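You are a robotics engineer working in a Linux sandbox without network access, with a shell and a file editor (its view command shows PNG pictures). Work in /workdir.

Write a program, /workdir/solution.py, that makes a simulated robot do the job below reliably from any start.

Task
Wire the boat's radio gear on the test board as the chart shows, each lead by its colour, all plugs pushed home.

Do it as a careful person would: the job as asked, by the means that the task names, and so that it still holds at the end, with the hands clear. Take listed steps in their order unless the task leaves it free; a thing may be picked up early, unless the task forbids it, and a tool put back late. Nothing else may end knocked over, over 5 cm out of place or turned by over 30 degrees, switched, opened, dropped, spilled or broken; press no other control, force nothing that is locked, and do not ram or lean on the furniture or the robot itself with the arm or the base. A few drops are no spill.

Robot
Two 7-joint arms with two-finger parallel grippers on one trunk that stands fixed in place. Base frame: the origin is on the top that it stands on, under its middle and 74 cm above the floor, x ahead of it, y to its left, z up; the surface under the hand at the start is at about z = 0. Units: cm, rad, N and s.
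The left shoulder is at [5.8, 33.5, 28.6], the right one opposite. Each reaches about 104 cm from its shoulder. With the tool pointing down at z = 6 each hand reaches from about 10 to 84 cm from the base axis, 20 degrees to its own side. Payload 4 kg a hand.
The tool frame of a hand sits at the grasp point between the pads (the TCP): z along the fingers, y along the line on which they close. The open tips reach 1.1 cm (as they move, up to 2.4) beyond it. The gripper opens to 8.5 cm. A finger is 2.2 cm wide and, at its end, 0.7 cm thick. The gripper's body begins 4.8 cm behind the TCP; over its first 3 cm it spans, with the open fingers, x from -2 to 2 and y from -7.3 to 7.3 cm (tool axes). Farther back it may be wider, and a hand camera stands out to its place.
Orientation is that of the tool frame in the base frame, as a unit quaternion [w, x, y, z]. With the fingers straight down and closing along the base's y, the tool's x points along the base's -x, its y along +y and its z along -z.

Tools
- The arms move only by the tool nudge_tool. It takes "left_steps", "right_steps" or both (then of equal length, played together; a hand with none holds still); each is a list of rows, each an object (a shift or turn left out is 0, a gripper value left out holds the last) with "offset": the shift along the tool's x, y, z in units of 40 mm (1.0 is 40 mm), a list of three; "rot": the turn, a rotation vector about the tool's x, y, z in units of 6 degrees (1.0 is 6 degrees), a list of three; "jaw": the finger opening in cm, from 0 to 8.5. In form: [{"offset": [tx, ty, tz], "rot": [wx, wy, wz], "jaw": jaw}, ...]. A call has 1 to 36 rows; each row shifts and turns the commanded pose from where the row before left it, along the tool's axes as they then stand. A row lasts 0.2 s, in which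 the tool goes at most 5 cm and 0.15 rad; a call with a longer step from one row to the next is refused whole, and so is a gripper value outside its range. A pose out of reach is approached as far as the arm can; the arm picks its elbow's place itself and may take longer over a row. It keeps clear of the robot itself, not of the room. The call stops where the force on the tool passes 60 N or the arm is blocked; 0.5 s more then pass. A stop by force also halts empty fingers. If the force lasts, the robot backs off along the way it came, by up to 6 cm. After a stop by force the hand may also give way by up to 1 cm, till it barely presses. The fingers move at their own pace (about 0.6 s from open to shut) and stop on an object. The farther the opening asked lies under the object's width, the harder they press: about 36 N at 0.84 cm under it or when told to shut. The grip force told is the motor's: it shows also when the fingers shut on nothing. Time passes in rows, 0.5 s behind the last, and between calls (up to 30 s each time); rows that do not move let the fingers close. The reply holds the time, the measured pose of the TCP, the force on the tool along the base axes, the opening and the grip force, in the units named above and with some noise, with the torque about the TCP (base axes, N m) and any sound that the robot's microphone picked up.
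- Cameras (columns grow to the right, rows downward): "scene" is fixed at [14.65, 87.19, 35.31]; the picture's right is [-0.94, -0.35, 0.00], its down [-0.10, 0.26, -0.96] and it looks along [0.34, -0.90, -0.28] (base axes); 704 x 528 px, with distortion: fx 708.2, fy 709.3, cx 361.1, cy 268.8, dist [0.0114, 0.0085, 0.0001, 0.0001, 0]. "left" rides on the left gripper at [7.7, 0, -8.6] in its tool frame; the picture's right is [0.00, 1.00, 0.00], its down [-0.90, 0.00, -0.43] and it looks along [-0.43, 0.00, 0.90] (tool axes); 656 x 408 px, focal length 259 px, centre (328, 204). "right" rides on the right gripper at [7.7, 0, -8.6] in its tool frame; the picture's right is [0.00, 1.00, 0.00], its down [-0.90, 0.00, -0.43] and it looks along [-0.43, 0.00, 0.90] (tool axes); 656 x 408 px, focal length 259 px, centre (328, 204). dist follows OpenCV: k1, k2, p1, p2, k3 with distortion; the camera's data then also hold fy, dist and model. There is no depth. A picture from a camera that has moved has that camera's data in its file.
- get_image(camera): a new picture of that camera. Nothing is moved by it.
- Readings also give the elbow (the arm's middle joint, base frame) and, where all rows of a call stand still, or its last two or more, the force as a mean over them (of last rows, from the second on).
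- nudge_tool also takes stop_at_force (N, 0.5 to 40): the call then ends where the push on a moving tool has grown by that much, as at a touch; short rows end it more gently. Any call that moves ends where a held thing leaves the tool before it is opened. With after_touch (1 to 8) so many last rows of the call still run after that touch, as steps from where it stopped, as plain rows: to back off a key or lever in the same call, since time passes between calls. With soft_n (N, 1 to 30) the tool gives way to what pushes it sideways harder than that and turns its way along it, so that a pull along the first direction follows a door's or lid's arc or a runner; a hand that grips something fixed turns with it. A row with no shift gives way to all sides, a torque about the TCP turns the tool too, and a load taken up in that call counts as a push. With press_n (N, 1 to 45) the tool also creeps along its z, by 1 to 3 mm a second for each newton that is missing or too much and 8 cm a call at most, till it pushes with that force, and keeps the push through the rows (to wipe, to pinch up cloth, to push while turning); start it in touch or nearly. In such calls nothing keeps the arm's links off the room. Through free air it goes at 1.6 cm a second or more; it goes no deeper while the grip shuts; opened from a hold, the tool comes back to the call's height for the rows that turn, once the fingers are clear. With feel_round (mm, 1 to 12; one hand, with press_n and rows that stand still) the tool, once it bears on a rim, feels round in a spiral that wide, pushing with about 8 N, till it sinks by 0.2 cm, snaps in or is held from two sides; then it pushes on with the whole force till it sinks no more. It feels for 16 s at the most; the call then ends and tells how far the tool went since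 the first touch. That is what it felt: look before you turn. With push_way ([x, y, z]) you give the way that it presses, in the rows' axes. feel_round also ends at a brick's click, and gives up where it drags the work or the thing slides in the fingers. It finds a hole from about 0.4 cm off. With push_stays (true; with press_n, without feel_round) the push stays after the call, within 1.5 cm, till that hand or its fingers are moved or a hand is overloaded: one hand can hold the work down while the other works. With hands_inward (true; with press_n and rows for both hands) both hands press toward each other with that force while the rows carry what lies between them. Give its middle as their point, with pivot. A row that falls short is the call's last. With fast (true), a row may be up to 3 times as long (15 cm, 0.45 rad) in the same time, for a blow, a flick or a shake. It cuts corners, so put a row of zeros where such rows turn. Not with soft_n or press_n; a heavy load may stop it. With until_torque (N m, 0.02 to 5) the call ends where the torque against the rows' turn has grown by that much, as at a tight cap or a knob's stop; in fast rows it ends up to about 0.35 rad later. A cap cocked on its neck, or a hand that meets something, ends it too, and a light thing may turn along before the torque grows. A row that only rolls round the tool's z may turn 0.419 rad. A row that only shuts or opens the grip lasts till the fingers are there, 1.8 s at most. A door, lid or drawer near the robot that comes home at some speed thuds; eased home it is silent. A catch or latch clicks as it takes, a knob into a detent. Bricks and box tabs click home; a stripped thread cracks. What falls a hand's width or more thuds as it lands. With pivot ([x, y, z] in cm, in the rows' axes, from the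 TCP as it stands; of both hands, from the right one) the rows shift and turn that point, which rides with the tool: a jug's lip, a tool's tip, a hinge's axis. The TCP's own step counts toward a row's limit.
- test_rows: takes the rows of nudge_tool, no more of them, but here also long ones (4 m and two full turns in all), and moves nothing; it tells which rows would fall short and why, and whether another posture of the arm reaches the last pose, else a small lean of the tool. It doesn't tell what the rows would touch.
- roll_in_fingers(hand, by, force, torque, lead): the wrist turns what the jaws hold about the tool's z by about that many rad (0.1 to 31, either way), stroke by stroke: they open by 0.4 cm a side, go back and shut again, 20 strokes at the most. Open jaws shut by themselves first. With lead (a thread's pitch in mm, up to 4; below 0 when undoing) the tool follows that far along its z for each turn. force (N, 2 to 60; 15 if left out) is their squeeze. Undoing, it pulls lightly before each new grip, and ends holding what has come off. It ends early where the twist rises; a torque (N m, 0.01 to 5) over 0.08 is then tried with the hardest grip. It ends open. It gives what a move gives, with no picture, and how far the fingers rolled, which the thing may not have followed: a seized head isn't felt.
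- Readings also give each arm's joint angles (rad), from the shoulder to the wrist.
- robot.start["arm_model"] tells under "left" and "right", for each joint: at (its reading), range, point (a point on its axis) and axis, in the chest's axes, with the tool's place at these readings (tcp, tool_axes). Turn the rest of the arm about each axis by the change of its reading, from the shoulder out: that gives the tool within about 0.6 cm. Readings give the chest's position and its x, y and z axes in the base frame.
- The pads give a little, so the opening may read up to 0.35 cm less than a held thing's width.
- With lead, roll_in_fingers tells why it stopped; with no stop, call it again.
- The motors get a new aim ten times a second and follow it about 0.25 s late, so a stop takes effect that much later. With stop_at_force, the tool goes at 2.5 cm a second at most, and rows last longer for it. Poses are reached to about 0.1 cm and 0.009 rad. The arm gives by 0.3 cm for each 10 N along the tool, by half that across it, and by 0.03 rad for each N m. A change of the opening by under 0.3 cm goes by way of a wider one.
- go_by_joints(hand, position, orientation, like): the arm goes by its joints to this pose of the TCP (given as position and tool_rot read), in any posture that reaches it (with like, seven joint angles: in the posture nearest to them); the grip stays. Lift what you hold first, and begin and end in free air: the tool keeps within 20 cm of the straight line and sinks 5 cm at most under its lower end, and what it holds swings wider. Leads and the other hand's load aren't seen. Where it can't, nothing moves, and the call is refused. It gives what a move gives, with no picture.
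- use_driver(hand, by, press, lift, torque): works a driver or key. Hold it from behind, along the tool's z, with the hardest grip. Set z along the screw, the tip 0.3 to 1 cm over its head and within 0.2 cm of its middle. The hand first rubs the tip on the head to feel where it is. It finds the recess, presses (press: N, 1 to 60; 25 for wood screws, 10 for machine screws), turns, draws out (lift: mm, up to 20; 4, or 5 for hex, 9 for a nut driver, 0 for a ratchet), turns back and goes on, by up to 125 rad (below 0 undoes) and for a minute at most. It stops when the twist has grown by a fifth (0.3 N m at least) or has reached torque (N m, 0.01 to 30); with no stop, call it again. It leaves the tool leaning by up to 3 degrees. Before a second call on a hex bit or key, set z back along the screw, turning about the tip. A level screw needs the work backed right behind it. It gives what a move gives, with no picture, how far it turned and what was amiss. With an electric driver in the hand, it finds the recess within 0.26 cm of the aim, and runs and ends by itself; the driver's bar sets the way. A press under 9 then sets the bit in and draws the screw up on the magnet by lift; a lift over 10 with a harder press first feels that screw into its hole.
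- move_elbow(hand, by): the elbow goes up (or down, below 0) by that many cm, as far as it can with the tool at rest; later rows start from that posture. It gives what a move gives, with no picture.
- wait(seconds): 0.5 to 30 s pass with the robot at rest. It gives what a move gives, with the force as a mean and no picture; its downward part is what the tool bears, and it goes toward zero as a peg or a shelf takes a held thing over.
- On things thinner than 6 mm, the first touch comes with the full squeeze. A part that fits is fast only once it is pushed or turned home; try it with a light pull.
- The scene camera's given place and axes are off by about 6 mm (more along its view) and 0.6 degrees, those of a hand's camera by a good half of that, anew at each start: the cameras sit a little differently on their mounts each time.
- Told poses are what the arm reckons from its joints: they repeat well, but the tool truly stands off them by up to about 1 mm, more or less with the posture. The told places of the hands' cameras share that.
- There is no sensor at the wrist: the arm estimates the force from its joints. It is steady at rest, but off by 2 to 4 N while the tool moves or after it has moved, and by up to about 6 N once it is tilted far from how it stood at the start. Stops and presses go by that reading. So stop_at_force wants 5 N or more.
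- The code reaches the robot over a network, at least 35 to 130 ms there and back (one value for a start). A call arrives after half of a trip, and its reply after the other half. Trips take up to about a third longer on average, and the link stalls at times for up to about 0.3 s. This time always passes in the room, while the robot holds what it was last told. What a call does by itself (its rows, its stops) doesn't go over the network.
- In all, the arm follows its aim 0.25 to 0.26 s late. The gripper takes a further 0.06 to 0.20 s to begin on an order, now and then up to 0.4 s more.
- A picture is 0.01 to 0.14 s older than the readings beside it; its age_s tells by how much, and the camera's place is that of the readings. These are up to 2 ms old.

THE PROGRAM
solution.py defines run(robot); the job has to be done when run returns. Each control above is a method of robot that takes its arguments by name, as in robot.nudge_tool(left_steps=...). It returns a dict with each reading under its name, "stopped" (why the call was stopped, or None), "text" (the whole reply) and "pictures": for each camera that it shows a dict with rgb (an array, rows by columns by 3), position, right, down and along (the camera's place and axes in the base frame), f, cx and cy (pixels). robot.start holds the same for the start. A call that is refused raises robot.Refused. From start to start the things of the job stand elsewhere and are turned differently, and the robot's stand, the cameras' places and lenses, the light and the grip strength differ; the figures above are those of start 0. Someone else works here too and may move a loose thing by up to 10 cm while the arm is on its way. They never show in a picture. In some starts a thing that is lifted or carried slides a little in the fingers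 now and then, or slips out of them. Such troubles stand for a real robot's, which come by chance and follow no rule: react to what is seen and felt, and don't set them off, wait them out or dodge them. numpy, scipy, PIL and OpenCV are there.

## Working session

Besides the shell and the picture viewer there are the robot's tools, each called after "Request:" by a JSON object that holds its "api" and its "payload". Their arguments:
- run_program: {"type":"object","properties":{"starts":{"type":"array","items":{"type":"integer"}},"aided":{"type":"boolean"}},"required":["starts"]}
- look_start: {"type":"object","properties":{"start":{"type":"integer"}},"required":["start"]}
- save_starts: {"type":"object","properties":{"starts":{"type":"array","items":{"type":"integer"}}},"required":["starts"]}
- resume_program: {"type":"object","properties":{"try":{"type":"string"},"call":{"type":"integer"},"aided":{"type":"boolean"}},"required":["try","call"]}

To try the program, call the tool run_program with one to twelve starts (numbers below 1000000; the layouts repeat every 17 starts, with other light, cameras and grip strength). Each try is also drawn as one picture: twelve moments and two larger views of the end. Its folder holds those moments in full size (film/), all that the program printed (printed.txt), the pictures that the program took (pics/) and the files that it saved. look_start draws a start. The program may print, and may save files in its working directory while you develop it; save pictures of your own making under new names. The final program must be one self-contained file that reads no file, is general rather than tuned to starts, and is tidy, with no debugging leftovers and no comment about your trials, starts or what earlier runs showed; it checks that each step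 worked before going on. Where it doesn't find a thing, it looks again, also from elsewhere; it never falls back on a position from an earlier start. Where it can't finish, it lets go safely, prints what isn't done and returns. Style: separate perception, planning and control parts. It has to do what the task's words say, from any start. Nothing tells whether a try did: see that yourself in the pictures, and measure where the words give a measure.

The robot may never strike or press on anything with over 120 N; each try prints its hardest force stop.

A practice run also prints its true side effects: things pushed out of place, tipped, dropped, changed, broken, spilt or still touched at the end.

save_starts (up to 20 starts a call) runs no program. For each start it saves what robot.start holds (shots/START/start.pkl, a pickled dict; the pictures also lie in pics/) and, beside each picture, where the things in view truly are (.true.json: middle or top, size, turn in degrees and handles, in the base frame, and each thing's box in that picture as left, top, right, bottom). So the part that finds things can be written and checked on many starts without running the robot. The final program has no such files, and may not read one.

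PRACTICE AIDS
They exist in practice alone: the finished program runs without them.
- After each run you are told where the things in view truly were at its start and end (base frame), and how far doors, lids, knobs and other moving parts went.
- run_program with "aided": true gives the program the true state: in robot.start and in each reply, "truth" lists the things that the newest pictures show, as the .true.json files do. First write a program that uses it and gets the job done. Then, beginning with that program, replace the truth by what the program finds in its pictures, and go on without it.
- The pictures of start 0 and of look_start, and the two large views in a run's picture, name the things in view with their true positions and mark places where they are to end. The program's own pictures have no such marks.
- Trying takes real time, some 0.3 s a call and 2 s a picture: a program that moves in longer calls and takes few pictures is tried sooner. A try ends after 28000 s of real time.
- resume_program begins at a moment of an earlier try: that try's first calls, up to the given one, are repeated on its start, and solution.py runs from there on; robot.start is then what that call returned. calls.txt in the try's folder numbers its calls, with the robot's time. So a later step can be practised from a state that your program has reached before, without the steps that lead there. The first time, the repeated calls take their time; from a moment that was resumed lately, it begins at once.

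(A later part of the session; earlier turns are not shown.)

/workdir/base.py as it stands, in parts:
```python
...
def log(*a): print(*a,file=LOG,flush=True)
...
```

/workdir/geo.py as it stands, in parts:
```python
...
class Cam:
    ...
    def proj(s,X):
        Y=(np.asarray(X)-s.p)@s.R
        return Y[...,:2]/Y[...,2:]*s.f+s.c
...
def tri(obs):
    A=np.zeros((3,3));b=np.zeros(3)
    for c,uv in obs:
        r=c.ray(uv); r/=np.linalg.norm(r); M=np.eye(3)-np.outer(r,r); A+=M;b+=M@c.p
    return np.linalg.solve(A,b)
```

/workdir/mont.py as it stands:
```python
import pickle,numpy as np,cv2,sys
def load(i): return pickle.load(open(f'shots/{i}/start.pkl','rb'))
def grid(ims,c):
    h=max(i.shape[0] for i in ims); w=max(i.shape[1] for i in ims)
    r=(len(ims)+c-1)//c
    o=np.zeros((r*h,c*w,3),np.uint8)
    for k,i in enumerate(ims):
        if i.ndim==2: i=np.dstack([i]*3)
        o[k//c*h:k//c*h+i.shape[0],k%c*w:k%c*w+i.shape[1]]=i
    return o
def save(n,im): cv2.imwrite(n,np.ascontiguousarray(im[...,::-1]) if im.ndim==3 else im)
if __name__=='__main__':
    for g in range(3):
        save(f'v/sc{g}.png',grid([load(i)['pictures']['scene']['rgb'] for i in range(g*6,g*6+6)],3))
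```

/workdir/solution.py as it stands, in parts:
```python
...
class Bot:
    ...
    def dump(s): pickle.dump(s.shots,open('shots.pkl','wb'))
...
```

```bash
cd /workdir; f(){ tr -s ' ' | sed -e 's/ F \[[^]]*\] M \[[^]]*\]//' -e 's/,//g'; }; cat runs/005_start3/log.txt | f; head -10 runs/005_start11/log.txt | f;  head -10 runs/005_start16/log.txt | f
```

```text
0.8 l [36 30 38] -> [36.03 29.98 38.02] [-0.1 0. 0.1] 8.51 0.1 
 J [1.756 -0.365 1.22 1.679 0.34 1.592 2.59] [9.59 46.99 68.1] [1.222 -5.934]
2.9 r [ 36 -30 38] -> [35.93 -30.1 38.04] [0.3 0.1 0. ] 8.51 0.1 
 J [0.175 -0.033 0.086 1.656 -0.003 1.518 3.051] [4.8 -33.78 70.6] [6.109 0.0]
joints left 17.3 [37.98 26.01 31.93] None []
 J [-0.918 0.33 -1.466 1.735 -2.806 -1.388 -0.607] [13.11 43.99 68.62] None
joints right 34.3 [37.97 -26.01 32.02] None []
 J [-0.923 0.326 -1.468 1.735 -2.81 -1.386 -0.604] [12.9 -43.89 68.59] None
36.1 r [ 34 -42 30] -> [34.01 -42.02 29.9] [ 0.3 -0.1 0.1] 8.51 0.1 
 J [-1.58 0.48 -1.765 1.873 -2.667 -1.388 -0.298] [4.5 -51.91 66.21] [3.142 -4.189]
37.7 l [30 15 26] -> [30.05 14.88 26.05] [-0.1 -0.1 0. ] 8.51 0.1 
 J [-0.529 0.244 -1.377 1.953 -2.88 -1.152 -0.951] [13.71 38.69 69.6] [5.061 -2.269]
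40.9 l [35 30 6] -> [35.05 30.01 5.91] [-0.3 0.3 90.2] 8.51 0.1 
 J [-0.237 0.499 -0.435 2.328 -2.615 -0.401 -2.213] [25.19 38.3 65.61] [6.283 -1.222]
44.0 l [42 2 8] -> [42.0 1.96 7.92] [ 0.3 -0.1 -0.3] 8.51 0.1 
 J [0.206 0.857 -0.859 1.696 -2.367 -0.969 -1.36] [36.98 27.3 56.49] [4.712 -2.269]
47.3 l [25 10 6] -> [24.9 9.94 5.99] [ -0.1 -0.1 -89.9] 8.51 0.0 
 J [0.089 0.852 -1.194 2.297 -1.986 -0.867 -0.522] [37.2 31.09 56.81] [3.84 -3.665]
50.5 l [42 25 8] -> [42.04 25.04 8.0] [-0.3 0.2 0.2] 8.51 0.1 
 J [-0.433 0.73 -0.953 2.056 -2.3 -0.806 -1.038] [30.8 45.28 60.3] [4.538 -2.618]
52.5 l [22 25 6] -> [26.46 25.03 6.39] [0.5 0.2 0.1] 8.51 0.1 left hand out of reach approached as far as the arm can: row 5 (row 5: joint 4 at its end (1 is at the shoulder); short by 1.2 cm and 0.0 rad)
 J [-0.387 0.627 -1.061 2.525 -2.007 -0.606 -1.641] [28.1 42.9 63.01] [5.411 -1.745]
55.9 l [ 42 -10 8] -> [41.99 -9.97 8.27] [ 0. -0.3 0. ] 8.51 0.1 
 J [0.407 1.047 -0.997 1.367 -2.239 -1.203 -1.489] [39.61 19.48 50.09] [4.712 -2.094]
59.4 l [30 20 6] -> [30.07 19.94 5.89] [-0.4 0.5 74.7] 8.51 0.0 
62.2 l [30 20 6] -> [30.1 20.15 5.94] [ -0.2 -1.1 141.9] 8.51 0.1 left hand out of reach approached as far as the arm can: row 11 (row 11: joint 5 7 at its end (1 is at the shoulder); short by 0.2 cm and 0.14 rad)
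 J [0.473 0.433 -0.04 2.395 -3.042 -0.314 -3.081] [22.01 25.38 66.79] [6.283 0.0]
66.8 l [42 13 8] -> [41.99 13.03 8.0] [-0.3 0. -0.2] 8.51 0.0 
 J [-0.023 0.719 -0.789 1.925 -2.436 -0.794 -1.157] [33.29 34.39 60.6] [4.712 -2.443]
70.1 l [34 42 30] -> [33.94 41.99 30.17] [ 0.2 -0.2 0.3] 8.51 0.0 
 J [-1.721 0.08 -1.461 1.869 -3.056 -1.26 0.227] [4.49 35.51 70.6] [4.189 -3.142]
72.7 l [42 13 8] -> [41.74 12.83 7.95] [ 0.2 0.1 -0.1] 8.51 0.1 
 J [0.003 0.71 -0.764 1.923 -2.454 -0.794 -1.155] [33.1 33.59 60.8] [4.712 -2.443]
[41.85 12.94 8.01] [-0.004 0.0 1.0 -0.001]
[41.84 12.95 8.01] [-0.004 0.0 1.0 -0.001]
[41.84 12.95 8.01] [-0.004 0.0 1.0 -0.001]
[41.84 12.95 8.01] [-0.004 0.0 1.0 -0.001]
[41.95 13.0 8.11] [-0.004 0.0 1.0 -0.001]
[41.9 13.07 8.09] [-0.008 0.001 1.0 -0.002]
[41.91 13.07 8.09] [-0.008 0.001 1.0 -0.002]
[41.91 13.07 8.09] [-0.008 0.001 1.0 -0.002]
[41.91 13.07 8.09] [-0.008 0.001 1.0 -0.002]
[41.91 13.07 8.09] [-0.008 0.001 1.0 -0.002]
[41.91 13.07 8.09] [-0.008 0.001 1.0 -0.002]
[41.88 13.02 8.09] [-0.008 0.001 1.0 -0.002]
[41.88 13.02 8.09] [-0.004 0.0 1.0 -0.001]
[41.78 12.98 7.99] [-0.004 0.001 1.0 -0.001]
[41.82 12.91 8.01] [-0.004 0.001 1.0 -0.001]
[41.82 12.91 8.01] [-0.004 0.001 1.0 -0.001]
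{'stopped': None 'text': 'left hand would fall short: row 1 2 (row 1: joint 5 7 at its end (1 is at the shoulder); short by 0.2 cm and 0.454 rad; another posture of the arm reaches the last pose)' 'left hand would fall short': 'row 1 2 (row 1: joint 5 7 at its end (1 is at the shoulder); short by 0.2 cm and 0.454 rad; another posture of the arm reaches the last pose)' 'truth': [{'name': 'red lead' 'centre': [29.0 29.5 0.3] 'corners': [[24.0 26.9 0.2] [35.3 22.8 0.7] [37.4 33.2 0.7] [25.9 34.1 0.2]] 'top_z': 0.7} {'name': 'red plug' 'centre': [39.5 33.1 0.7] 'size': [1.4 1.4 4.6] 'yaw': -95.0 'tilt': 90 'foot_top_z': [0.0 1.4]} {'name': 'red plug' 'centre': [37.3 22.2 0.7] 'size': [1.4 1.4 4.6] 'yaw': -106.0 'tilt': 90 'foot_top_z': [0.0 1.4]} {'name': 'yellow lead' 'centre': [28.3 34.4 0.4] 'corners': [[23.7 37.7 0.3] [24.8 30.8 0.6] [36.5 31.2 0.7] [35.1 38.7 0.7]] 'top_z': 0.7} {'name': 'yellow plug' 'centre': [37.1 38.6 0.7] 'size': [1.4 1.4 4.6] 'yaw': -92.0 'tilt': 90 'foot_top_z': [0.0 1.4]} {'name': 'yellow plug' 'centre': [38.6 31.4 0.7] 'size': [1.4 1.4 4.6] 'yaw': -85.0 'tilt': 90 'foot_top_z': [0.0 1.4]} {'name': 'white lead' 'centre': [28.1 5.7 0.3] 'corners': [[22.8 3.8 0.2] [32.7 -2.9 0.7] [37.6 8.0 0.7] [26.5 11.0 0.2]] 'top_z': 0.7} {'name': 'white plug' 'centre': [39.7 7.1 0.7] 'size': [1.4 1.4 5.0] 'yaw': -114.0 'tilt': 90 'foot_top_z': [0.0 1.4]} {'name': 'white plug' 'centre': [34.8 -3.9 0.7] 'size': [1.4 1.4 5.0] 'yaw': -114.0 'tilt': 90 'foot_top_z': [0.0 1.4]} {'name': 'blue lead' 'centre': [21.2 -16.3 0.3] 'corners': [[16.1 -14.0 0.2] [16.9 -19.8 0.2] [29.0 -20.3 0.7] [28.4 -11.3 0.7]] 'top_z': 0.7} {'name': 'blue plug' 'centre': [30.7 -11.1 0.7] 'size': [1.4 1.4 5.0] 'yaw': -86.0 'tilt': 90 'foot_top_z': [0.0 1.4]} {'name': 'blue plug' 'centre':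 [31.3 -20.1 0.7] 'size': [1.4 1.4 5.0] 'yaw': -86.0 'tilt': 90 'foot_top_z': [0.0 1.4]} {'name': 'wiring chart' 'centre': [63.2 13.3 13.3] 'size': [42.0 19.3 26.5] 'yaw': -90.0 'tilt': 0 'foot_top_z': [0.0 26.5]} {'name': 'lantern glazing' 'centre': [38.0 -37.5 2.0] 'size': [3.6 3.6 4.0] 'yaw': -90.0 'tilt': 0 'foot_top_z': [0.0 4.0]} {'name': 'narrowest tower ring' 'centre': [38.5 -47.0 1.6] 'size': [4.1 4.1 3.2] 'yaw': -90.0 'tilt': 0 'foot_top_z': [0.0 3.2]} {'name': 'wide tower ring' 'centre': [28.0 -37.0 1.6] 'size': [5.1 5.1 3.2] 'yaw': -90.0 'tilt': 0 'foot_top_z': [0.0 3.2]}] 'pictures': {}}
{'stopped': None 'text': 'every row is in reach' 'every row is in reach': '' 'truth': [{'name': 'red lead' 'centre': [29.0 29.5 0.3] 'corners': [[24.0 26.9 0.2] [35.3 22.8 0.7] [37.4 33.2 0.7] [25.9 34.1 0.2]] 'top_z': 0.7} {'name': 'red plug' 'centre': [39.5 33.1 0.7] 'size': [1.4 1.4 4.6] 'yaw': -95.0 'tilt': 90 'foot_top_z': [0.0 1.4]} {'name': 'red plug' 'centre': [37.3 22.2 0.7] 'size': [1.4 1.4 4.6] 'yaw': -106.0 'tilt': 90 'foot_top_z': [0.0 1.4]} {'name': 'yellow lead' 'centre': [28.3 34.4 0.4] 'corners': [[23.7 37.7 0.3] [24.8 30.8 0.6] [36.5 31.2 0.7] [35.1 38.7 0.7]] 'top_z': 0.7} {'name': 'yellow plug' 'centre': [37.1 38.6 0.7] 'size': [1.4 1.4 4.6] 'yaw': -92.0 'tilt': 90 'foot_top_z': [0.0 1.4]} {'name': 'yellow plug' 'centre': [38.6 31.4 0.7] 'size': [1.4 1.4 4.6] 'yaw': -85.0 'tilt': 90 'foot_top_z': [0.0 1.4]} {'name': 'white lead' 'centre': [28.1 5.7 0.3] 'corners': [[22.8 3.8 0.2] [32.7 -2.9 0.7] [37.6 8.0 0.7] [26.5 11.0 0.2]] 'top_z': 0.7} {'name': 'white plug' 'centre': [39.7 7.1 0.7] 'size': [1.4 1.4 5.0] 'yaw': -114.0 'tilt': 90 'foot_top_z': [0.0 1.4]} {'name': 'white plug' 'centre': [34.8 -3.9 0.7] 'size': [1.4 1.4 5.0] 'yaw': -114.0 'tilt': 90 'foot_top_z':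 [0.0 1.4]} {'name': 'blue lead' 'centre': [21.2 -16.3 0.3] 'corners': [[16.1 -14.0 0.2] [16.9 -19.8 0.2] [29.0 -20.3 0.7] [28.4 -11.3 0.7]] 'top_z': 0.7} {'name': 'blue plug' 'centre': [30.7 -11.1 0.7] 'size': [1.4 1.4 5.0] 'yaw': -86.0 'tilt': 90 'foot_top_z': [0.0 1.4]} {'name': 'blue plug' 'centre': [31.3 -20.1 0.7] 'size': [1.4 1.4 5.0] 'yaw': -86.0 'tilt': 90 'foot_top_z': [0.0 1.4]} {'name': 'wiring chart' 'centre': [63.2 13.3 13.3] 'size': [42.0 19.3 26.5] 'yaw': -90.0 'tilt': 0 'foot_top_z': [0.0 26.5]} {'name': 'lantern glazing' 'centre': [38.0 -37.5 2.0] 'size': [3.6 3.6 4.0] 'yaw': -90.0 'tilt': 0 'foot_top_z': [0.0 4.0]} {'name': 'narrowest tower ring' 'centre': [38.5 -47.0 1.6] 'size': [4.1 4.1 3.2] 'yaw': -90.0 'tilt': 0 'foot_top_z': [0.0 3.2]} {'name': 'wide tower ring' 'centre': [28.0 -37.0 1.6] 'size': [5.1 5.1 3.2] 'yaw': -90.0 'tilt': 0 'foot_top_z': [0.0 3.2]}] 'pictures': {}}
2.6 l [36 30 38] -> [36.01 30.0 38.07] [ 0. -0.1 -0.1] 8.52 0.2 
 J [1.794 0.22 2.023 1.681 -0.199 1.557 -2.901] [5.21 23.2 69.5] [6.109 -1.047]
5.3 r [ 36 -30 38] -> [36.08 -30.0 38.01] [0. 0. 0.1] 8.52 0.0 
 J [0.232 -0.031 0.133 1.655 0.003 1.518 3.042] [4.9 -33.78 70.6] [6.109 0.0]
refused it found no way there; nothing moved
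joints left 21.7 [37.97 25.94 31.94] None []
 J [-0.929 0.333 -1.484 1.738 0.342 1.382 2.524] [13.0 44.21 68.5] None
refused it found no way there; nothing moved
joints right 27.3 [38.05 -25.98 32.01] None []
 J [-0.929 0.332 -1.478 1.737 0.339 1.382 2.532] [12.91 -44.19 68.61] None
1.3 l [36 30 38] -> [36.01 30.02 37.98] [ 0. -0.2 0. ] 8.52 0.1 
 J [-1.702 -0.358 -1.281 1.63 -0.344 1.613 -2.717] [7.0 17.71 67.8] [6.283 -0.873]
4.0 r [ 36 -30 38] -> [36.1 -29.97 38.06] [0. 0. 0.] 8.52 0.1 
 J [-0.023 -0.024 -0.115 1.648 -0.003 1.518 3.051] [4.9 -33.51 70.59] [6.109 0.0]
joints left 15.1 [37.98 25.99 31.93] None []
 J [-0.929 0.323 -1.473 1.74 -2.808 -1.379 -0.607] [12.72 43.9 68.67] None
refused it found no way there; nothing moved
joints right 20.2 [38.03 -25.97 32.01] None []
 J [-0.929 0.337 -1.484 1.735 0.344 1.386 2.529] [13.1 -44.29 68.53] None
22.5 r [ 34 -42 30] -> [33.98 -41.98 30.04] [-0.1 0.2 -0.2] 8.52 0.0 
```

Request:
{"api": "save_starts", "payload": {"starts": [20,21,22,23,24,25,26,27,28,29,30,31,32,33,34,35,36,37,38,39]}}

```text
shots/20: start.pkl, pics/000_scene.true.json, pics/000_right.true.json, pics/000_left.true.json
shots/21: start.pkl, pics/000_scene.true.json, pics/000_right.true.json, pics/000_left.true.json
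shots/22: start.pkl, pics/000_scene.true.json, pics/000_right.true.json, pics/000_left.true.json
shots/23: start.pkl, pics/000_scene.true.json, pics/000_right.true.json, pics/000_left.true.json
shots/24: start.pkl, pics/000_scene.true.json, pics/000_right.true.json, pics/000_left.true.json
shots/25: start.pkl, pics/000_scene.true.json, pics/000_right.true.json, pics/000_left.true.json
shots/26: start.pkl, pics/000_scene.true.json, pics/000_right.true.json, pics/000_left.true.json
shots/27: start.pkl, pics/000_scene.true.json, pics/000_right.true.json, pics/000_left.true.json
shots/28: start.pkl, pics/000_scene.true.json, pics/000_right.true.json, pics/000_left.true.json
shots/29: start.pkl, pics/000_scene.true.json, pics/000_right.true.json, pics/000_left.true.json
shots/30: start.pkl, pics/000_scene.true.json, pics/000_right.true.json, pics/000_left.true.json
shots/31: start.pkl, pics/000_scene.true.json, pics/000_right.true.json, pics/000_left.true.json
shots/32: start.pkl, pics/000_scene.true.json, pics/000_right.true.json, pics/000_left.true.json
shots/33: start.pkl, pics/000_scene.true.json, pics/000_right.true.json, pics/000_left.true.json
shots/34: start.pkl, pics/000_scene.true.json, pics/000_right.true.json, pics/000_left.true.json
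shots/35: start.pkl, pics/000_scene.true.json, pics/000_right.true.json, pics/000_left.true.json
shots/36: start.pkl, pics/000_scene.true.json, pics/000_right.true.json, pics/000_left.true.json
shots/37: start.pkl, pics/000_scene.true.json, pics/000_right.true.json, pics/000_left.true.json
shots/38: start.pkl, pics/000_scene.true.json, pics/000_right.true.json, pics/000_left.true.json
shots/39: start.pkl, pics/000_scene.true.json, pics/000_right.true.json, pics/000_left.true.json
```

```bash
cd /workdir
cat > t.py <<'E'
from geo import *
import json
D={}
for i in range(40):
    d=load(i)
    for h in('left','right'):
        c=Cam(d['pictures'][h]); im=cv2.GaussianBlur(c.rgb.astype(np.float32),(0,0),1)+8
        wood=np.median(im[:110].reshape(-1,3),0)
        D.setdefault('wood',[]).append([np.log(wood[0]/wood[1]),np.log(wood[2]/wood[1]),*wood])
        L=np.log(im/wood); u=L[...,0]-L[...,1]; v=L[...,2]-L[...,1]
        for t in json.load(open(f'shots/{i}/pics/000_{h}.true.json'))['things']:
            if 'plug' in t['name']:
                x,y=np.round(c.proj(t['centre'])).astype(int)
                if not(8<x<648 and 8<y<200): continue
                col=t['name'].split()[0]
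                s=cv2.blur({'red':u,'yellow':-v,'blue':v,'white':L[...,2]}[col],(7,7))[y-6:y+7,x-6:x+7]
                dy,dx=np.unravel_index(s.argmax(),s.shape); y+=dy-6;x+=dx-6
                D.setdefault(col,[]).append([u[y,x],v[y,x],*L[y,x]])
for k,v in D.items(): print(k,len(v)); print(np.percentile(v,[0,5,50,95,100],axis=0).T.round(2))
M=pickle.load(open('M.pkl','rb'))
S=pickle.load(open('runs/002_start0/shots.pkl','rb')); S=[s for s in S if s['cam']!='scene']
C=[Cam(s,M[0,'right']) for s in S]
k=1968/1891
def ob(x,y):
    x*=k;y*=k; i=int(y//408)*3+int(x//656)
    return C[i],(655-x%656,407-y%408)
for n,o in dict(ant=[(1852,875),(863,1262)],boardR=[(552,1404),(1036,1404)],boardRb=[(545,1415),(1035,1416)],servoTL=[(449,1362),(928,1362)],servoTR=[(552,1362),(1016,1362)],batTR=[(294,971),(795,970)],batTL=[(74,972),(1329,507)],conTL=[(327,971),(826,971)],conTR=[(515,971),(1008,971)],fins=[(1808,1263-392+47),(863,1262)]).items(): print(n,tri([ob(*a) for a in o]))
E
python3 t.py
```

```text
wood 80
[[  0.07   0.13   0.2    0.25   0.3 ]
 [ -0.37  -0.32  -0.27  -0.2   -0.18]
 [130.5  137.09 161.94 200.68 224.34]
 [104.47 113.67 133.15 171.81 174.16]
 [ 78.85  85.18 102.1  131.44 145.5 ]]
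red 148
[[ 0.35  0.46  0.72  1.16  1.21]
 [-0.11 -0.01  0.2   0.24  0.27]
 [-0.61 -0.33  0.08  0.25  0.29]
 [-1.77 -1.47 -0.65 -0.23 -0.15]
 [-1.83 -1.51 -0.43  0.02  0.1 ]]
yellow 129
[[-0.21 -0.1  -0.01  0.08  0.09]
 [-1.72 -1.66 -0.69 -0.42 -0.24]
 [-0.24 -0.13  0.24  0.4   0.46]
 [-0.32 -0.2   0.27  0.44  0.48]
 [-1.97 -1.83 -0.39  0.01  0.16]]
white 123
[[-0.25 -0.21 -0.18 -0.15 -0.08]
 [ 0.13  0.19  0.23  0.28  0.33]
 [-0.15  0.16  0.34  0.45  0.48]
 [-0.07  0.34  0.53  0.64  0.69]
 [ 0.05  0.56  0.76  0.88  0.93]]
blue 99
[[-0.67 -0.61 -0.48 -0.41 -0.39]
 [ 0.63  0.64  0.71  0.8   0.82]
 [-1.04 -1.   -0.65 -0.46 -0.42]
 [-0.46 -0.41 -0.15 -0.02  0.  ]
 [ 0.31  0.38  0.55  0.63  0.66]]
ant [ 48.047 -13.4     9.452]
boardR [ 44.43  -24.393   1.438]
boardRb [ 44.395 -24.58    0.297]
servoTL [ 45.911 -17.105   3.82 ]
servoTR [ 44.674 -22.471   4.816]
batTR [45.206 21.213  4.33 ]
batTL [43.516 33.149  5.609]
conTL [44.994 19.151  4.456]
conTR [44.525  8.035  4.836]
fins [ 48.684 -12.877   7.884]
```

```bash
cd /workdir; mkdir -p src; cat > t.py <<'E'
from geo import *
import time
def ramp(x,a,b): return np.clip((x-a)/(b-a),0,1)
def colours(rgb):
    light=np.log(cv2.GaussianBlur(rgb.astype(np.float32),(0,0),0.7)+8)
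    def rel(w):
        r,g,b=np.moveaxis(light-w,2,0); return r-g,b-g,r,g,b
    wood=np.median(light[:200:3,::3].reshape(-1,3),0)
    for sg in (12,4):
        u,v,r,g,b=rel(wood)
        m=((abs(u)<0.11)&(v>-0.17)&(v<0.15)&(g>-0.7)&(g<0.3)).astype(np.float32)[...,None]
        sm=cv2.resize(np.dstack([(light-wood)*m,m]),None,fx=.25,fy=.25,interpolation=cv2.INTER_AREA)
        sm=cv2.resize(cv2.GaussianBlur(sm,(0,0),sg),light.shape[1::-1])
        wood=wood+sm[...,:3]/(sm[...,3:]+0.01)
    u,v,r,g,b=rel(wood)
    red=ramp(u,0.1,0.4)
    yellow=ramp(-v-u+0.5*np.minimum(g,0.4),0.14,0.5)*(1-red)
    blue=ramp(v-u,0.55,0.95)*ramp(b,-0.9,-0.5)
    white=ramp(b,0.1,0.5)*ramp(v-u,0.05,0.2)*(1-blue)
    dark=ramp(-r,0.4,0.9)*(1-blue)*(1-red)*ramp(v-u,0.0,0.2)
    return np.dstack([red,yellow,white,blue,dark])
def vis(c):
    return np.clip(c@(np.array([[255,0,0],[255,255,0],[255,255,255],[0,80,255],[0,0,0]])-90)+90,0,255).astype(np.uint8)
P=[(i,h,load(i)['pictures'][h]['rgb']) for i in range(40) for h in('left','right')]
P.sort(key=lambda p:-np.median(p[2][:110,:,2]))
print([p[:2] for p in P[:6]])
S=pickle.load(open('runs/003_start34/shots.pkl','rb'))
L=[p[2] for p in P[:3]+P[-1:]]+[s['rgb'] for s in S if s['tag']=='plug'][3:]+[load(3)['pictures']['left']['rgb']]
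ims=[]
t=time.time()
for r in L: ims+=[r[::-1,::-1][130:,80:576],vis(colours(r))[::-1,::-1][130:,80:576]]
print((time.time()-t)/len(L))
save('v/h.png',grid(ims,4))
E
python3 t.py
```

```text
[(36, 'right'), (33, 'left'), (18, 'left'), (33, 'right'), (32, 'right'), (4, 'left')]
0.030737072229385376
```

View /workdir/v/h.png

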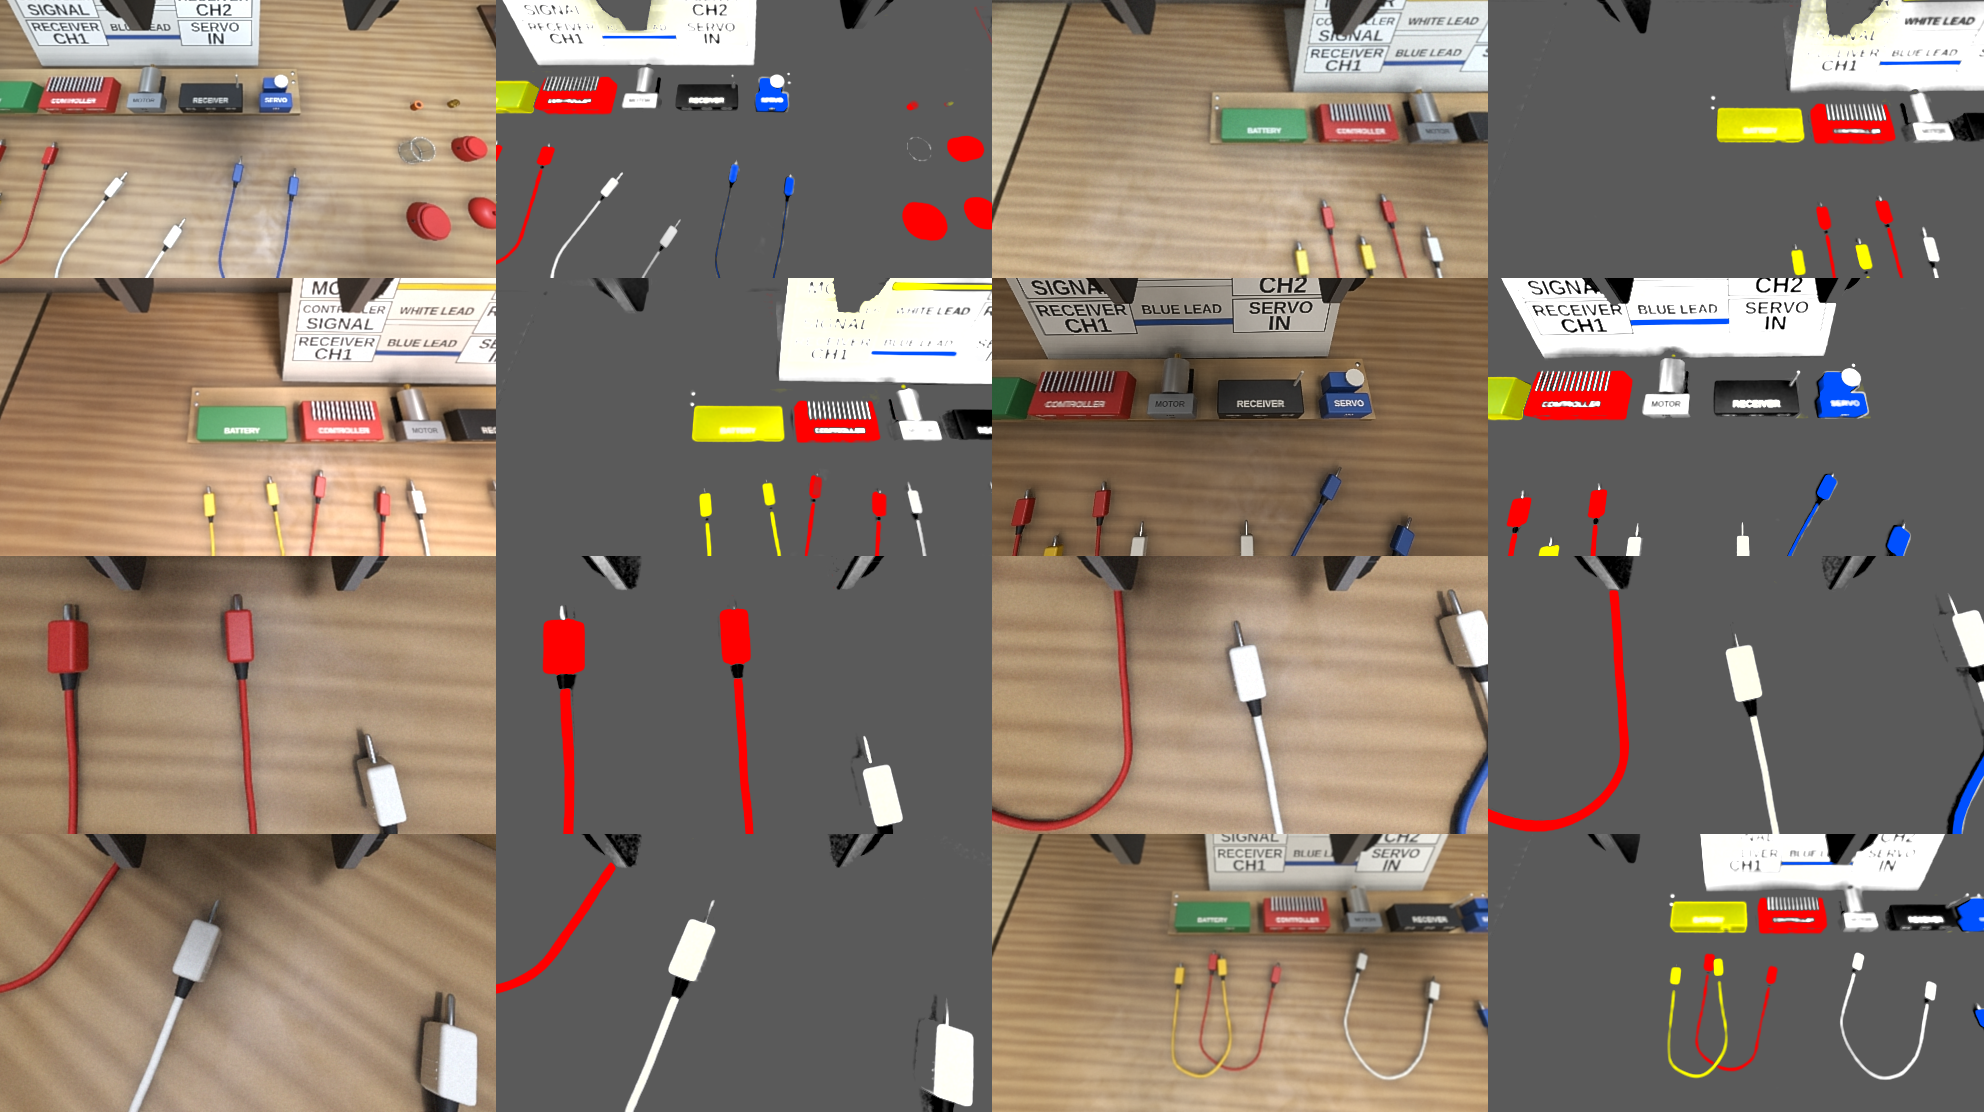

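```bash
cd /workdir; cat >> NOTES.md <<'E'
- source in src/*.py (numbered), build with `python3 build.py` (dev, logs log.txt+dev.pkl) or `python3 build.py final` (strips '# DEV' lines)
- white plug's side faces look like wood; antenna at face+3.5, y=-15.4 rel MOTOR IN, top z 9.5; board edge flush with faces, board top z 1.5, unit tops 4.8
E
cat > src/1_basics.py <<'E'
"""Wire the boat's radio gear on the test board as the chart shows.

The hand cameras read the chart, find the sockets and measure each plug.  One hand at a time
takes a plug from above and pushes it into its socket until it snaps.
Lengths are in cm, angles in degrees and forces in N.
"""
import functools
import itertools
from dataclasses import dataclass

import cv2
import numpy as np
from scipy import ndimage
from scipy.optimize import least_squares
from scipy.spatial.transform import Rotation

# ======================================================================================
# Sizes of the gear and of the robot
# ======================================================================================

COLOURS = ("red", "yellow", "white", "blue")
BLACK, SHADE, GREEN, VISIBLE = 4, 5, 6, 7       # further layers of a picture's colour map

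# A plug's frame is in the middle of its body, with x along the pin.
BODY = np.array([1.3, 0.7, 0.7])                # half sizes
BODY_ROUNDING = 0.17
BOOT_END = -2.3
PIN_LENGTH = {"red": 0.95, "yellow": 0.95, "white": 1.4, "blue": 1.4}
CORD_LENGTH = {"red": 28.0, "yellow": 28.0, "white": 30.0, "blue": 28.0}

# The board's frame is on the table under the motor's socket, with x into the sockets.
SOCKET_HEIGHT = 3.0
BOARD_TOP = 1.5
BATTERY_MIDDLE = 26.0
SOCKETS = {                                     # place along the board, radius of the hole
    ("BATTERY", "OUT"): (23.0, 0.3),
    ("CONTROLLER", "BATT"): (15.0, 0.3),
    ("CONTROLLER", "MOTOR"): (11.5, 0.3),
    ("CONTROLLER", "SIGNAL"): (8.0, 0.2),
    ("MOTOR", "IN"): (0.0, 0.3),
    ("RECEIVER", "CH1"): (-7.7, 0.2),
    ("RECEIVER", "CH2"): (-11.0, 0.2),
    ("RECEIVER", "CH3"): (-14.3, 0.2),
    ("SERVO", "IN"): (-21.8, 0.2),
}

# A hand's frame is at the TCP, with x ahead and z up when the fingers point down.
HAND_TO_TOOL = np.diag([-1.0, 1.0, -1.0])
CAMERA_ON_HAND = np.array([-7.7, 0.0, 8.6])
CAMERA_AXIS = np.array([0.43, 0.0, -0.903])
WRIST_ON_HAND = np.array([0.0, 0.0, 31.0])
FINGER_REACH = 2.35                             # beyond the TCP, when nearly shut
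FINGER_HALF_WIDTH = 1.1
JAW_WIDE, JAW_AJAR, JAW_SHUT = 8.5, 2.2, 0.0


# ======================================================================================
# Geometry
# ======================================================================================

@dataclass(frozen=True, eq=False)
class Pose:
    """A frame: its origin and its axes (as columns) in the parent frame."""
    place: np.ndarray
    axes: np.ndarray

    def __call__(self, points):
        return self.place + np.asarray(points, float) @ self.axes.T

    def __matmul__(self, other):
        return Pose(self(other.place), self.axes @ other.axes)

    def local(self, points):
        return (np.asarray(points, float) - self.place) @ self.axes

    def inverse(self):
        return Pose(-self.place @ self.axes, self.axes.T)

    def shifted(self, by):
        return Pose(self.place + by, self.axes)

    def at_height(self, z):
        return self.shifted([0, 0, z - self.place[2]])

    @property
    def angles(self):
        """Yaw, pitch (nose up) and roll."""
        return Rotation.from_matrix(self.axes).as_euler("ZYX", degrees=True) * [1, -1, 1]


def pose(place=(0, 0, 0), yaw=0.0, pitch=0.0, roll=0.0):
    turn = Rotation.from_euler("ZYX", [yaw, -pitch, roll], degrees=True)
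    return Pose(np.array(place, float), turn.as_matrix())


def small_move(values):
    """The pose made of a shift and a rotation vector (rad)."""
    return Pose(np.array(values[:3], float), Rotation.from_rotvec(values[3:6]).as_matrix())


def unit(vectors):
    return vectors / (np.linalg.norm(vectors, axis=-1, keepdims=True) + 1e-9)


def ramp(values, low, high):
    return np.clip((values - low) / (high - low), 0, 1)


def lattice(xs, ys, zs):
    return np.stack(np.meshgrid(xs, ys, zs, indexing="ij"), axis=-1).astype(float)


def wrapped(angle, middle=0.0):
    return (angle - middle + 180) % 360 - 180 + middle


@dataclass(frozen=True, eq=False)
class Plug:
    colour: str
    pose: Pose

    @property
    def tip(self):
        return self.pose([BODY[0] + PIN_LENGTH[self.colour], 0, 0])


def socket_mouth(socket):
    return np.array([0.0, SOCKETS[socket][0], SOCKET_HEIGHT])


def seat_pose(board, socket):
    """The pose of a plug that is home in this socket."""
    return board @ pose(socket_mouth(socket) - [BODY[0], 0, 0])


E
cat > src/2_view.py <<'E'
# ======================================================================================
# Perception: pictures
# ======================================================================================

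class View:
    """A picture of a hand camera, with the hand's pose and the correction of the camera's mount."""

    def __init__(self, picture, hand, mount):
        left, _, right = np.linalg.svd(np.transpose([picture[k] for k in ("right", "down", "along")]))
        self.told = Pose(np.array(picture["position"], float), left @ right)
        self.camera = self.told @ mount
        self.hand = hand
        self.rgb = np.asarray(picture["rgb"], np.float32)
        self.focal = picture["f"]
        self.centre = np.array([picture["cx"], picture["cy"]]) - 0.5

    def project(self, points):
        seen = self.camera.local(points)
        return seen[..., :2] / np.maximum(seen[..., 2:], 0.1) * self.focal + self.centre

    def rays(self, pixels):
        flat = (np.asarray(pixels, float) - self.centre) / self.focal
        return np.concatenate([flat, np.ones_like(flat[..., :1])], axis=-1) @ self.camera.axes.T

    def on_level(self, pixels, height):
        rays = self.rays(pixels)
        return self.camera.place + rays * (height - self.camera.place[2]) / rays[..., 2:]

    def sample(self, image, points):
        """The values that an image of this view has where these points appear."""
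        pixels = self.project(points).astype(np.float32)
        table = pixels.reshape(len(pixels), -1, 2)
        values = cv2.remap(image, table, None, cv2.INTER_LINEAR)
        return values.reshape(pixels.shape[:-1] + image.shape[2:])

    def colours_at(self, points):
        return np.concatenate([self.sample(half, points) for half in self._layers], axis=-1)

    def layer(self, index):
        return self._layers[index // 4][..., index % 4]

    @functools.cached_property
    def _layers(self):
        visible = self._past_open_fingers()[..., None]
        layers = np.dstack([colour_map(self.rgb) * visible, visible]).astype(np.float32)
        return layers[..., :4].copy(), layers[..., 4:].copy()

    def _past_open_fingers(self):
        visible = np.ones(self.rgb.shape[:2], np.float32)
        parts = [lattice((-2.2, 2.2), (-7.3, 7.3), (4.6, 8))]
        for side in (-1, 1):
            parts.append(lattice((-1.3, 1.3), (4.1 * side, 5.7 * side), (-1.25, 3)))
            parts.append(lattice((-2.1, 2.1), (3.6 * side, 7.5 * side), (2.0, 8)))
        for part in parts:
            corners = self.project(self.hand(part.reshape(-1, 3))).astype(np.int32)
            cv2.fillConvexPoly(visible, cv2.convexHull(corners), 0)
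        return visible


def colour_map(rgb):
    """How much each pixel is red, yellow, white, blue, black, shaded and green.

    Colours are judged against the bare wood nearby, which cancels exposure, cast and glare.
    """
    light = np.log(cv2.GaussianBlur(rgb, (0, 0), 0.7) + 8)
    light -= np.median(light[:len(light) // 2:3, ::3].reshape(-1, 3), axis=0)
    for reach in (12, 4):
        r, g, b = np.moveaxis(light, 2, 0)
        wood = (abs(r - g) < 0.11) & (abs(b - g) < 0.16) & (g > -0.7) & (g < 0.3)
        sums = np.dstack([light * wood[..., None], wood.astype(np.float32)])
        sums = cv2.resize(sums, None, fx=0.25, fy=0.25, interpolation=cv2.INTER_AREA)
        sums = cv2.resize(cv2.GaussianBlur(sums, (0, 0), reach), light.shape[1::-1])
        light -= sums[..., :3] / (sums[..., 3:] + 0.01)
    r, g, b = np.moveaxis(light, 2, 0)
    red = ramp(r - g, 0.12, 0.45)
    green = ramp(g - r, 0.3, 0.5) * ramp(2 * g - r - b, 0.2, 0.35)
    yellow = ramp(2 * g - r - b + 0.5 * np.minimum(g, 0.4), 0.14, 0.5) * ramp(r - b, -0.05, 0.1)
    blue = ramp(b - r, 0.5, 0.9) * ramp(b, -0.9, -0.5) * (1 - green)
    white = ramp(b, 0.1, 0.5) * ramp(b - r, 0.05, 0.2) * (1 - blue)
    plain = (1 - red) * (1 - blue) * (1 - green)
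    black = ramp(-r, 0.4, 0.9) * ramp(b - r, 0.0, 0.2) * plain
    shade = ramp(-r, 0.1, 0.6) * plain
    return np.dstack([red, yellow, white, blue, black, shade, green])


# ======================================================================================
# Perception: the board
# ======================================================================================

def rough_board(view):
    """The board's pose from the foot of the green battery's front face, or None."""
    green = (view.layer(GREEN) > 0.5).astype(np.uint8)
    outlines, _ = cv2.findContours(green, cv2.RETR_EXTERNAL, cv2.CHAIN_APPROX_NONE)
    for outline in sorted(outlines, key=cv2.contourArea, reverse=True):
        if cv2.contourArea(outline) < 600:
            break
        points = view.on_level(outline[:, 0], BOARD_TOP) * [1, 1, 0]
        frames = [pose(yaw=yaw) for yaw in np.arange(-40, 40, 0.5)]
        frame = min(frames, key=lambda f: np.ptp(np.percentile(f.local(points)[:, 0], [2, 25])))
        points = frame.local(points)
        front = np.percentile(points[:, 0], 14)
        foot = points[points[:, 0] < front + 0.5, 1]
        if 11 < np.ptp(foot) < 17:
            return frame @ pose([front, (foot.min() + foot.max()) / 2 - BATTERY_MIDDLE, 0])
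    return None


def find_socket(view, board, socket, search):
    """The pixel of an empty socket (a dark hole in a grey ring) near its expected place, or None."""
    step, radius = 0.02, SOCKETS[socket][1]
    mouth = socket_mouth(socket)
    sight = mouth - board.local(view.camera.place)
    if unit(sight)[0] < 0.22 or view.colours_at(board([mouth]))[0, VISIBLE] < 0.5:
        return None
    inner, outer = round((radius + 0.22) / step), round(search / step)
    span = np.arange(-inner - outer, inner + outer + 1) * step
    face = view.sample(view.rgb, board(mouth + lattice([0], span, span)[0])).min(axis=2)
    distance = np.hypot(*np.mgrid[-inner:inner + 1, -inner:inner + 1]) * step
    scores = []
    for casing in (0.1, 0.5, 1.0):
        ring = np.select([distance < radius, distance < radius + 0.1], [0, 1], casing)
        ring = cv2.GaussianBlur(ring.astype(np.float32), (0, 0), 2.4, sigmaY=2.2)
        scores.append(cv2.matchTemplate(face, ring, cv2.TM_CCOEFF_NORMED))
    scores = np.max(scores, axis=0)
    offset = np.array(np.unravel_index(scores.argmax(), scores.shape)) - outer
    if scores.max() < 0.7 or abs(offset).max() == outer:
        return None
    return view.project(board(mouth + [0, *offset * step]))


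def calibrate(views, rough):
    """Solve for the camera's mount and the board's pose from the sockets in several views.

    Gives (mount, board), or None if too few sockets agree.
    """
    leeway = np.array([0.4, 0.4, 0.5, 0.007, 0.007, 0.007, 3.0, 3.0, 0.1, 0.003, 0.001, 0.1])

    def apply(values):
        for view in views:
            view.camera = view.told @ small_move(values[:6])
        return rough @ small_move(values[6:])

    def misfit(values):
        board = apply(values)
        errors = [view.project(board(socket_mouth(socket))) - pixel for view, socket, pixel in sightings]
        return np.concatenate([np.ravel(errors) / 0.4, values / leeway / 2])

    values = np.zeros(12)
    for search in (1.3, 0.9, 0.4):
        board = apply(values)
        sightings = [(view, socket, pixel) for view in views for socket in SOCKETS
                     if (pixel := find_socket(view, board, socket, search)) is not None]
        if len(sightings) < 5:
            return None
        for loss in ("soft_l1", "cauchy"):
            values = least_squares(misfit, values, loss=loss, x_scale=leeway).x
    errors = np.linalg.norm(misfit(values)[:-12].reshape(-1, 2), axis=1)
    agreeing = [view for (view, _, _), error in zip(sightings, errors) if error < 3]
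    note("calibrate", len(sightings), len(agreeing), len(set(agreeing)), np.median(errors) * 0.4, values[:3], np.degrees(values[3:6]), apply(values))  # DEV
    if len(agreeing) < 10 or len(set(agreeing)) < 4:
        return None
    return small_move(values[:6]), apply(values)


E
cat > src/4_plugs.py <<'E'
# ======================================================================================
# Perception: plugs and cords
# ======================================================================================

def body_edge_samples():
    """Points along the edges of a plug's body, and the normals of the two faces at each."""
    core, samples = BODY - BODY_ROUNDING, []
    for along, first, second in ((0, 1, 2), (1, 2, 0), (2, 0, 1)):
        for one, other in itertools.product((-1, 1), repeat=2):
            faces = one * np.eye(3)[first], other * np.eye(3)[second]
            for share in np.linspace(-0.9, 0.9, 10 if along == 0 else 5):
                samples.append(((faces[0] + faces[1] + share * np.eye(3)[along]) * core, *faces))
    return np.moveaxis(np.array(samples), 1, 0)


EDGE_POINTS, EDGE_FACE_A, EDGE_FACE_B = body_edge_samples()


def plug_outline(plug, view):
    """Points on the outlines of body and boot (plug frame), their outward normals and layers.

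    The upright faces of a white plug take the wood's colour, so they don't count as body.
    """
    eye = plug.pose.local(view.camera.place)
    sight = unit(eye - EDGE_POINTS)
    facing_a, facing_b = ((face * sight).sum(axis=1) > 0 for face in (EDGE_FACE_A, EDGE_FACE_B))
    lit_a, lit_b = ((face @ plug.pose.axes[2] > 0.4) | (plug.colour != "white")
                    for face in (EDGE_FACE_A, EDGE_FACE_B))
    shown_a, shown_b = facing_a & lit_a, facing_b & lit_b
    inner = np.where(shown_a[:, None], EDGE_FACE_A, EDGE_FACE_B)
    outer = EDGE_FACE_A + EDGE_FACE_B - inner
    normals = unit(np.cross(np.cross(inner, outer), sight))
    bulge = np.where((facing_a & facing_b)[:, None], 0.5 * inner + 0.87 * outer, normals)
    on_outline = shown_a != shown_b
    points = [(EDGE_POINTS + BODY_ROUNDING * bulge)[on_outline]]
    normals = [normals[on_outline]]
    across = unit(np.cross([1, 0, 0], eye))
    for side, x in itertools.product((-1, 1), np.linspace(-2.15, -1.55, 4)):
        points.append([[x, 0, 0] + side * across * np.interp(x, [BOOT_END, -BODY[0]], [0.25, 0.41])])
        normals.append([side * across])
    layers = [COLOURS.index(plug.colour)] * on_outline.sum() + [BLACK] * 8
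    return np.concatenate(points), np.concatenate(normals), np.array(layers)


def measure_outline(plug, view, search):
    """For each outline point: how it moves with the pose, how far off the edge is, how clear it is."""
    points, normals, layers = plug_outline(plug, view)
    steps = np.linspace(-search, search, 25)
    colours = view.colours_at(plug.pose(points[:, None] + normals[:, None] * steps[:, None]))
    profiles = colours[np.arange(len(points)), :, layers]
    falls = np.maximum(-np.diff(profiles, axis=1), 0)
    middles = (steps[1:] + steps[:-1]) / 2
    peaks = middles[ndimage.gaussian_filter1d(falls, 1.5, axis=1).argmax(axis=1)]
    falls *= abs(middles - peaks[:, None]) < 0.2
    contrast = falls.sum(axis=1)
    offsets = falls @ middles / (contrast + 1e-6)
    clarity = ramp(contrast, 0.25, 0.6) * (colours[..., VISIBLE].min(axis=1) > 0.5)
    motion = np.column_stack([normals, np.cross(points, normals), layers != BLACK, layers == BLACK])
    return motion, offsets, clarity


def fit_plug(plug, views):
    """Fit a plug's pose to its outlines.  Gives the plug and the share of the outline that fits."""
    swelling = np.zeros(2)
    for search in (0.7, 0.7, 0.6, 0.5, 0.4, 0.3, 0.3, 0.25, 0.25, 0.25):
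        measured = zip(*(measure_outline(plug, view, search) for view in views))
        motion, offsets, clarity = (np.concatenate(part) for part in measured)
        _, pitch, roll = np.radians(plug.pose.angles)
        restraint = np.diag([0.05, 0.05, 0.1, 0.25, 0.15, 0.05, 1.0, 1.0])
        resting = [0, 0, 0, -roll, pitch, 0, 0.02, 0]
        change = np.concatenate([np.zeros(6), swelling])
        for scale in (search, search / 3, search / 6):
            weights = np.sqrt(clarity / (1 + ((offsets - motion @ change) / scale) ** 2))
            change = np.linalg.lstsq(np.vstack([motion * weights[:, None], restraint]),
                                     np.concatenate([offsets * weights, restraint @ resting]), rcond=None)[0]
        moved = plug.pose @ small_move(change)
        quarter_turns = round(moved.angles[2] / 90)
        plug, swelling = Plug(plug.colour, moved @ pose(roll=-90 * quarter_turns)), change[6:]
    return plug, np.mean(clarity * (abs(offsets - motion @ change) < 0.1))


def seen_colours(views, points):
    """The colours at points in space, as a mean over the views that show them."""
    total = sum(view.colours_at(points) for view in views)
    return total / np.maximum(total[..., VISIBLE:], 0.5)


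def likeness(colour, poses, views):
    """How much each pose looks like a plug: a coloured body on its own, a dark boot, then cord."""
    def colours(points):
        return seen_colours(views, np.array([each(points.reshape(-1, 3)) for each in poses]))

    own = COLOURS.index(colour)
    body = colours(lattice(np.linspace(-1, 1, 5), (-0.35, 0, 0.35), [0.5]))[..., own].mean(axis=1)
    flanks = colours(lattice((-1.9, -0.9, 0, 0.7), (-1.4, 1.4), [0]))[..., own].mean(axis=1)
    boot = colours(lattice((-1.7, -1.85, -2.0), [0], [0.1])).mean(axis=1)
    cord = colours(lattice((-2.8, -3.2), (-0.2, 0, 0.2), [0]))[..., own].reshape(-1, 2, 3)
    return body - flanks + 0.4 * (boot[:, SHADE] - boot[:, own]) + 0.4 * cord.max(axis=2).mean(axis=1)


def find_plugs(views, board, xs, ys, colours):
    """The plugs of these colours within a rectangle of the board's frame, the likeliest first."""
    step = 0.2
    grid = board(lattice(np.arange(*xs, step), np.arange(*ys, step), np.arange(1.2, 5.3, 0.8)))
    levels = [seen_colours(views, grid[:, :, k])[..., :len(COLOURS)] for k in range(grid.shape[2])]
    found = []
    for colour in colours:
        solid = np.stack([level[..., COLOURS.index(colour)] for level in levels], axis=2)
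        solid = ndimage.gaussian_filter(solid ** 2, (0.55 / step, 0.55 / step, 0), mode="constant")
        solid *= 1 - 0.01 * np.arange(len(levels))
        best = solid.max(axis=2)
        peaks = np.argwhere((best == ndimage.maximum_filter(best, 9)) & (best > 0.25))
        for i, j in sorted(peaks, key=lambda peak: -best[tuple(peak)])[:10]:
            middle = grid[i, j, solid[i, j].argmax()] - [0, 0, 0.5]
            guesses = [pose(middle, yaw) @ pose([x, 0, 0]) for yaw in range(0, 360, 10) for x in (-0.6, 0, 0.6)]
            scores = likeness(colour, guesses, views)
            if scores.max() < 0.55:
                continue
            plug, fit = fit_plug(Plug(colour, guesses[scores.argmax()]), views)
            score = likeness(colour, [plug.pose], views)[0] + fit
            if score > 1.2 and 0 < plug.pose.place[2] < 7:
                found.append((score, plug))
    plugs = []
    for _, plug in sorted(found, key=lambda entry: -entry[0]):
        if all(np.linalg.norm(plug.pose.place - other.pose.place) > 1.2 for other in plugs):
            plugs.append(plug)
            SCORES[plug] = _  # DEV
    return plugs


def find_clutter(views, board, xs, ys, step):
    """Points on the cords and plugs within a rectangle of the board's frame, and their layers."""
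    heights = np.arange(-1.5, 7.0, 0.25)
    grid = board(lattice(np.arange(*xs, step), np.arange(*ys, step), heights))
    agreement, witnesses, filled = 0, 0, 1
    for view in views:
        colours = view.colours_at(grid)
        agreement = agreement + colours[..., :BLACK + 1]
        witnesses = witnesses + colours[..., VISIBLE]
        filled = np.minimum(filled, colours[..., :BLACK + 1].sum(axis=-1) + 1 - colours[..., VISIBLE])
    solid = agreement * (filled / np.maximum(witnesses, 2))[..., None]
    points, layers = [], []
    for layer in range(BLACK + 1):
        middle = ndimage.gaussian_filter(solid[..., layer] ** 2, (0.7, 0.7, 3), mode="constant").argmax(axis=2)
        i, j = np.nonzero((solid[..., layer].max(axis=2) > 0.55) & (heights[middle] > -0.6))
        points.append(grid[i, j, middle[i, j]])
        layers.append(np.full(len(i), layer))
    return np.concatenate(points), np.concatenate(layers)


E
cat > src/5_plan.py <<'E'
# ======================================================================================
# Planning: which plug next
# ======================================================================================

def cord_line(one, other, length):
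    """A guess, seen from above, of how a cord of this length lies between two plug poses."""
    t = np.linspace(0, 1, 40)[:, None]
    for bulge in np.arange(2.0, 24.0):
        a, b, c, d = (one([BOOT_END, 0, 0]), one([BOOT_END - bulge, 0, 0]),
                      other([BOOT_END - bulge, 0, 0]), other([BOOT_END, 0, 0]))
        line = (1 - t) ** 3 * a + 3 * t * (1 - t) ** 2 * b + 3 * t ** 2 * (1 - t) * c + t ** 3 * d
        if np.linalg.norm(np.diff(line, axis=0), axis=1).sum() > length:
            break
    return line[:, :2]


def trailing_pose(loose, seat, length):
    """A guess of where a lead's loose end is dragged when its other end goes to a seat."""
    anchor, tail = seat([BOOT_END - 3, 0, 0]), loose([BOOT_END, 0, 0])
    away = (tail - anchor) * [1, 1, 0]
    excess = np.linalg.norm(away) - 0.8 * length
    if excess < 0:
        return loose
    yaw = loose.angles[0]
    yaw += wrapped(np.degrees(np.arctan2(away[1], away[0])) - yaw) * min(excess / 5, 1)
    return pose(tail - unit(away) * excess, yaw) @ pose([-BOOT_END, 0, 0])


@dataclass(frozen=True, eq=False)
class Stage:
    """A lead on its way to being wired: what it lays over others, and the steps that may follow."""
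    seats: tuple
    cord: np.ndarray
    steps: tuple                                # of (plug, socket, cost, next stage)


def lead_stages(colour, plugs, free, seats, board):
    """All ways to bring a lead's loose plugs to its free sockets."""
    length, steps = CORD_LENGTH[colour], []
    for plug, socket in itertools.product(plugs, free):
        seat = seat_pose(board, socket)
        others = [each for each in plugs if each is not plug]
        still_free = [each for each in free if each != socket]
        trailing, cost = [], 0.0
        for other, last in zip(others, still_free):
            trailing.append(Plug(colour, trailing_pose(other.pose, seat, length)))
            lie = (plug.pose([BOOT_END, 0, 0]) - other.pose([BOOT_END, 0, 0])) @ board.axes[:, 1]
            crossed = lie * (SOCKETS[socket][0] - SOCKETS[last][0]) < 0
            cost = 1.2 * crossed + 0.04 * np.linalg.norm(trailing[0].pose.place - other.pose.place)
        steps.append((plug, socket, cost, lead_stages(colour, trailing, still_free, seats + (seat,), board)))
    ends = list(seats) + [plug.pose for plug in plugs]
    cord = cord_line(*ends[:2], length) if seats and len(ends) > 1 else np.empty((0, 2))
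    return Stage(seats, cord, tuple(steps))


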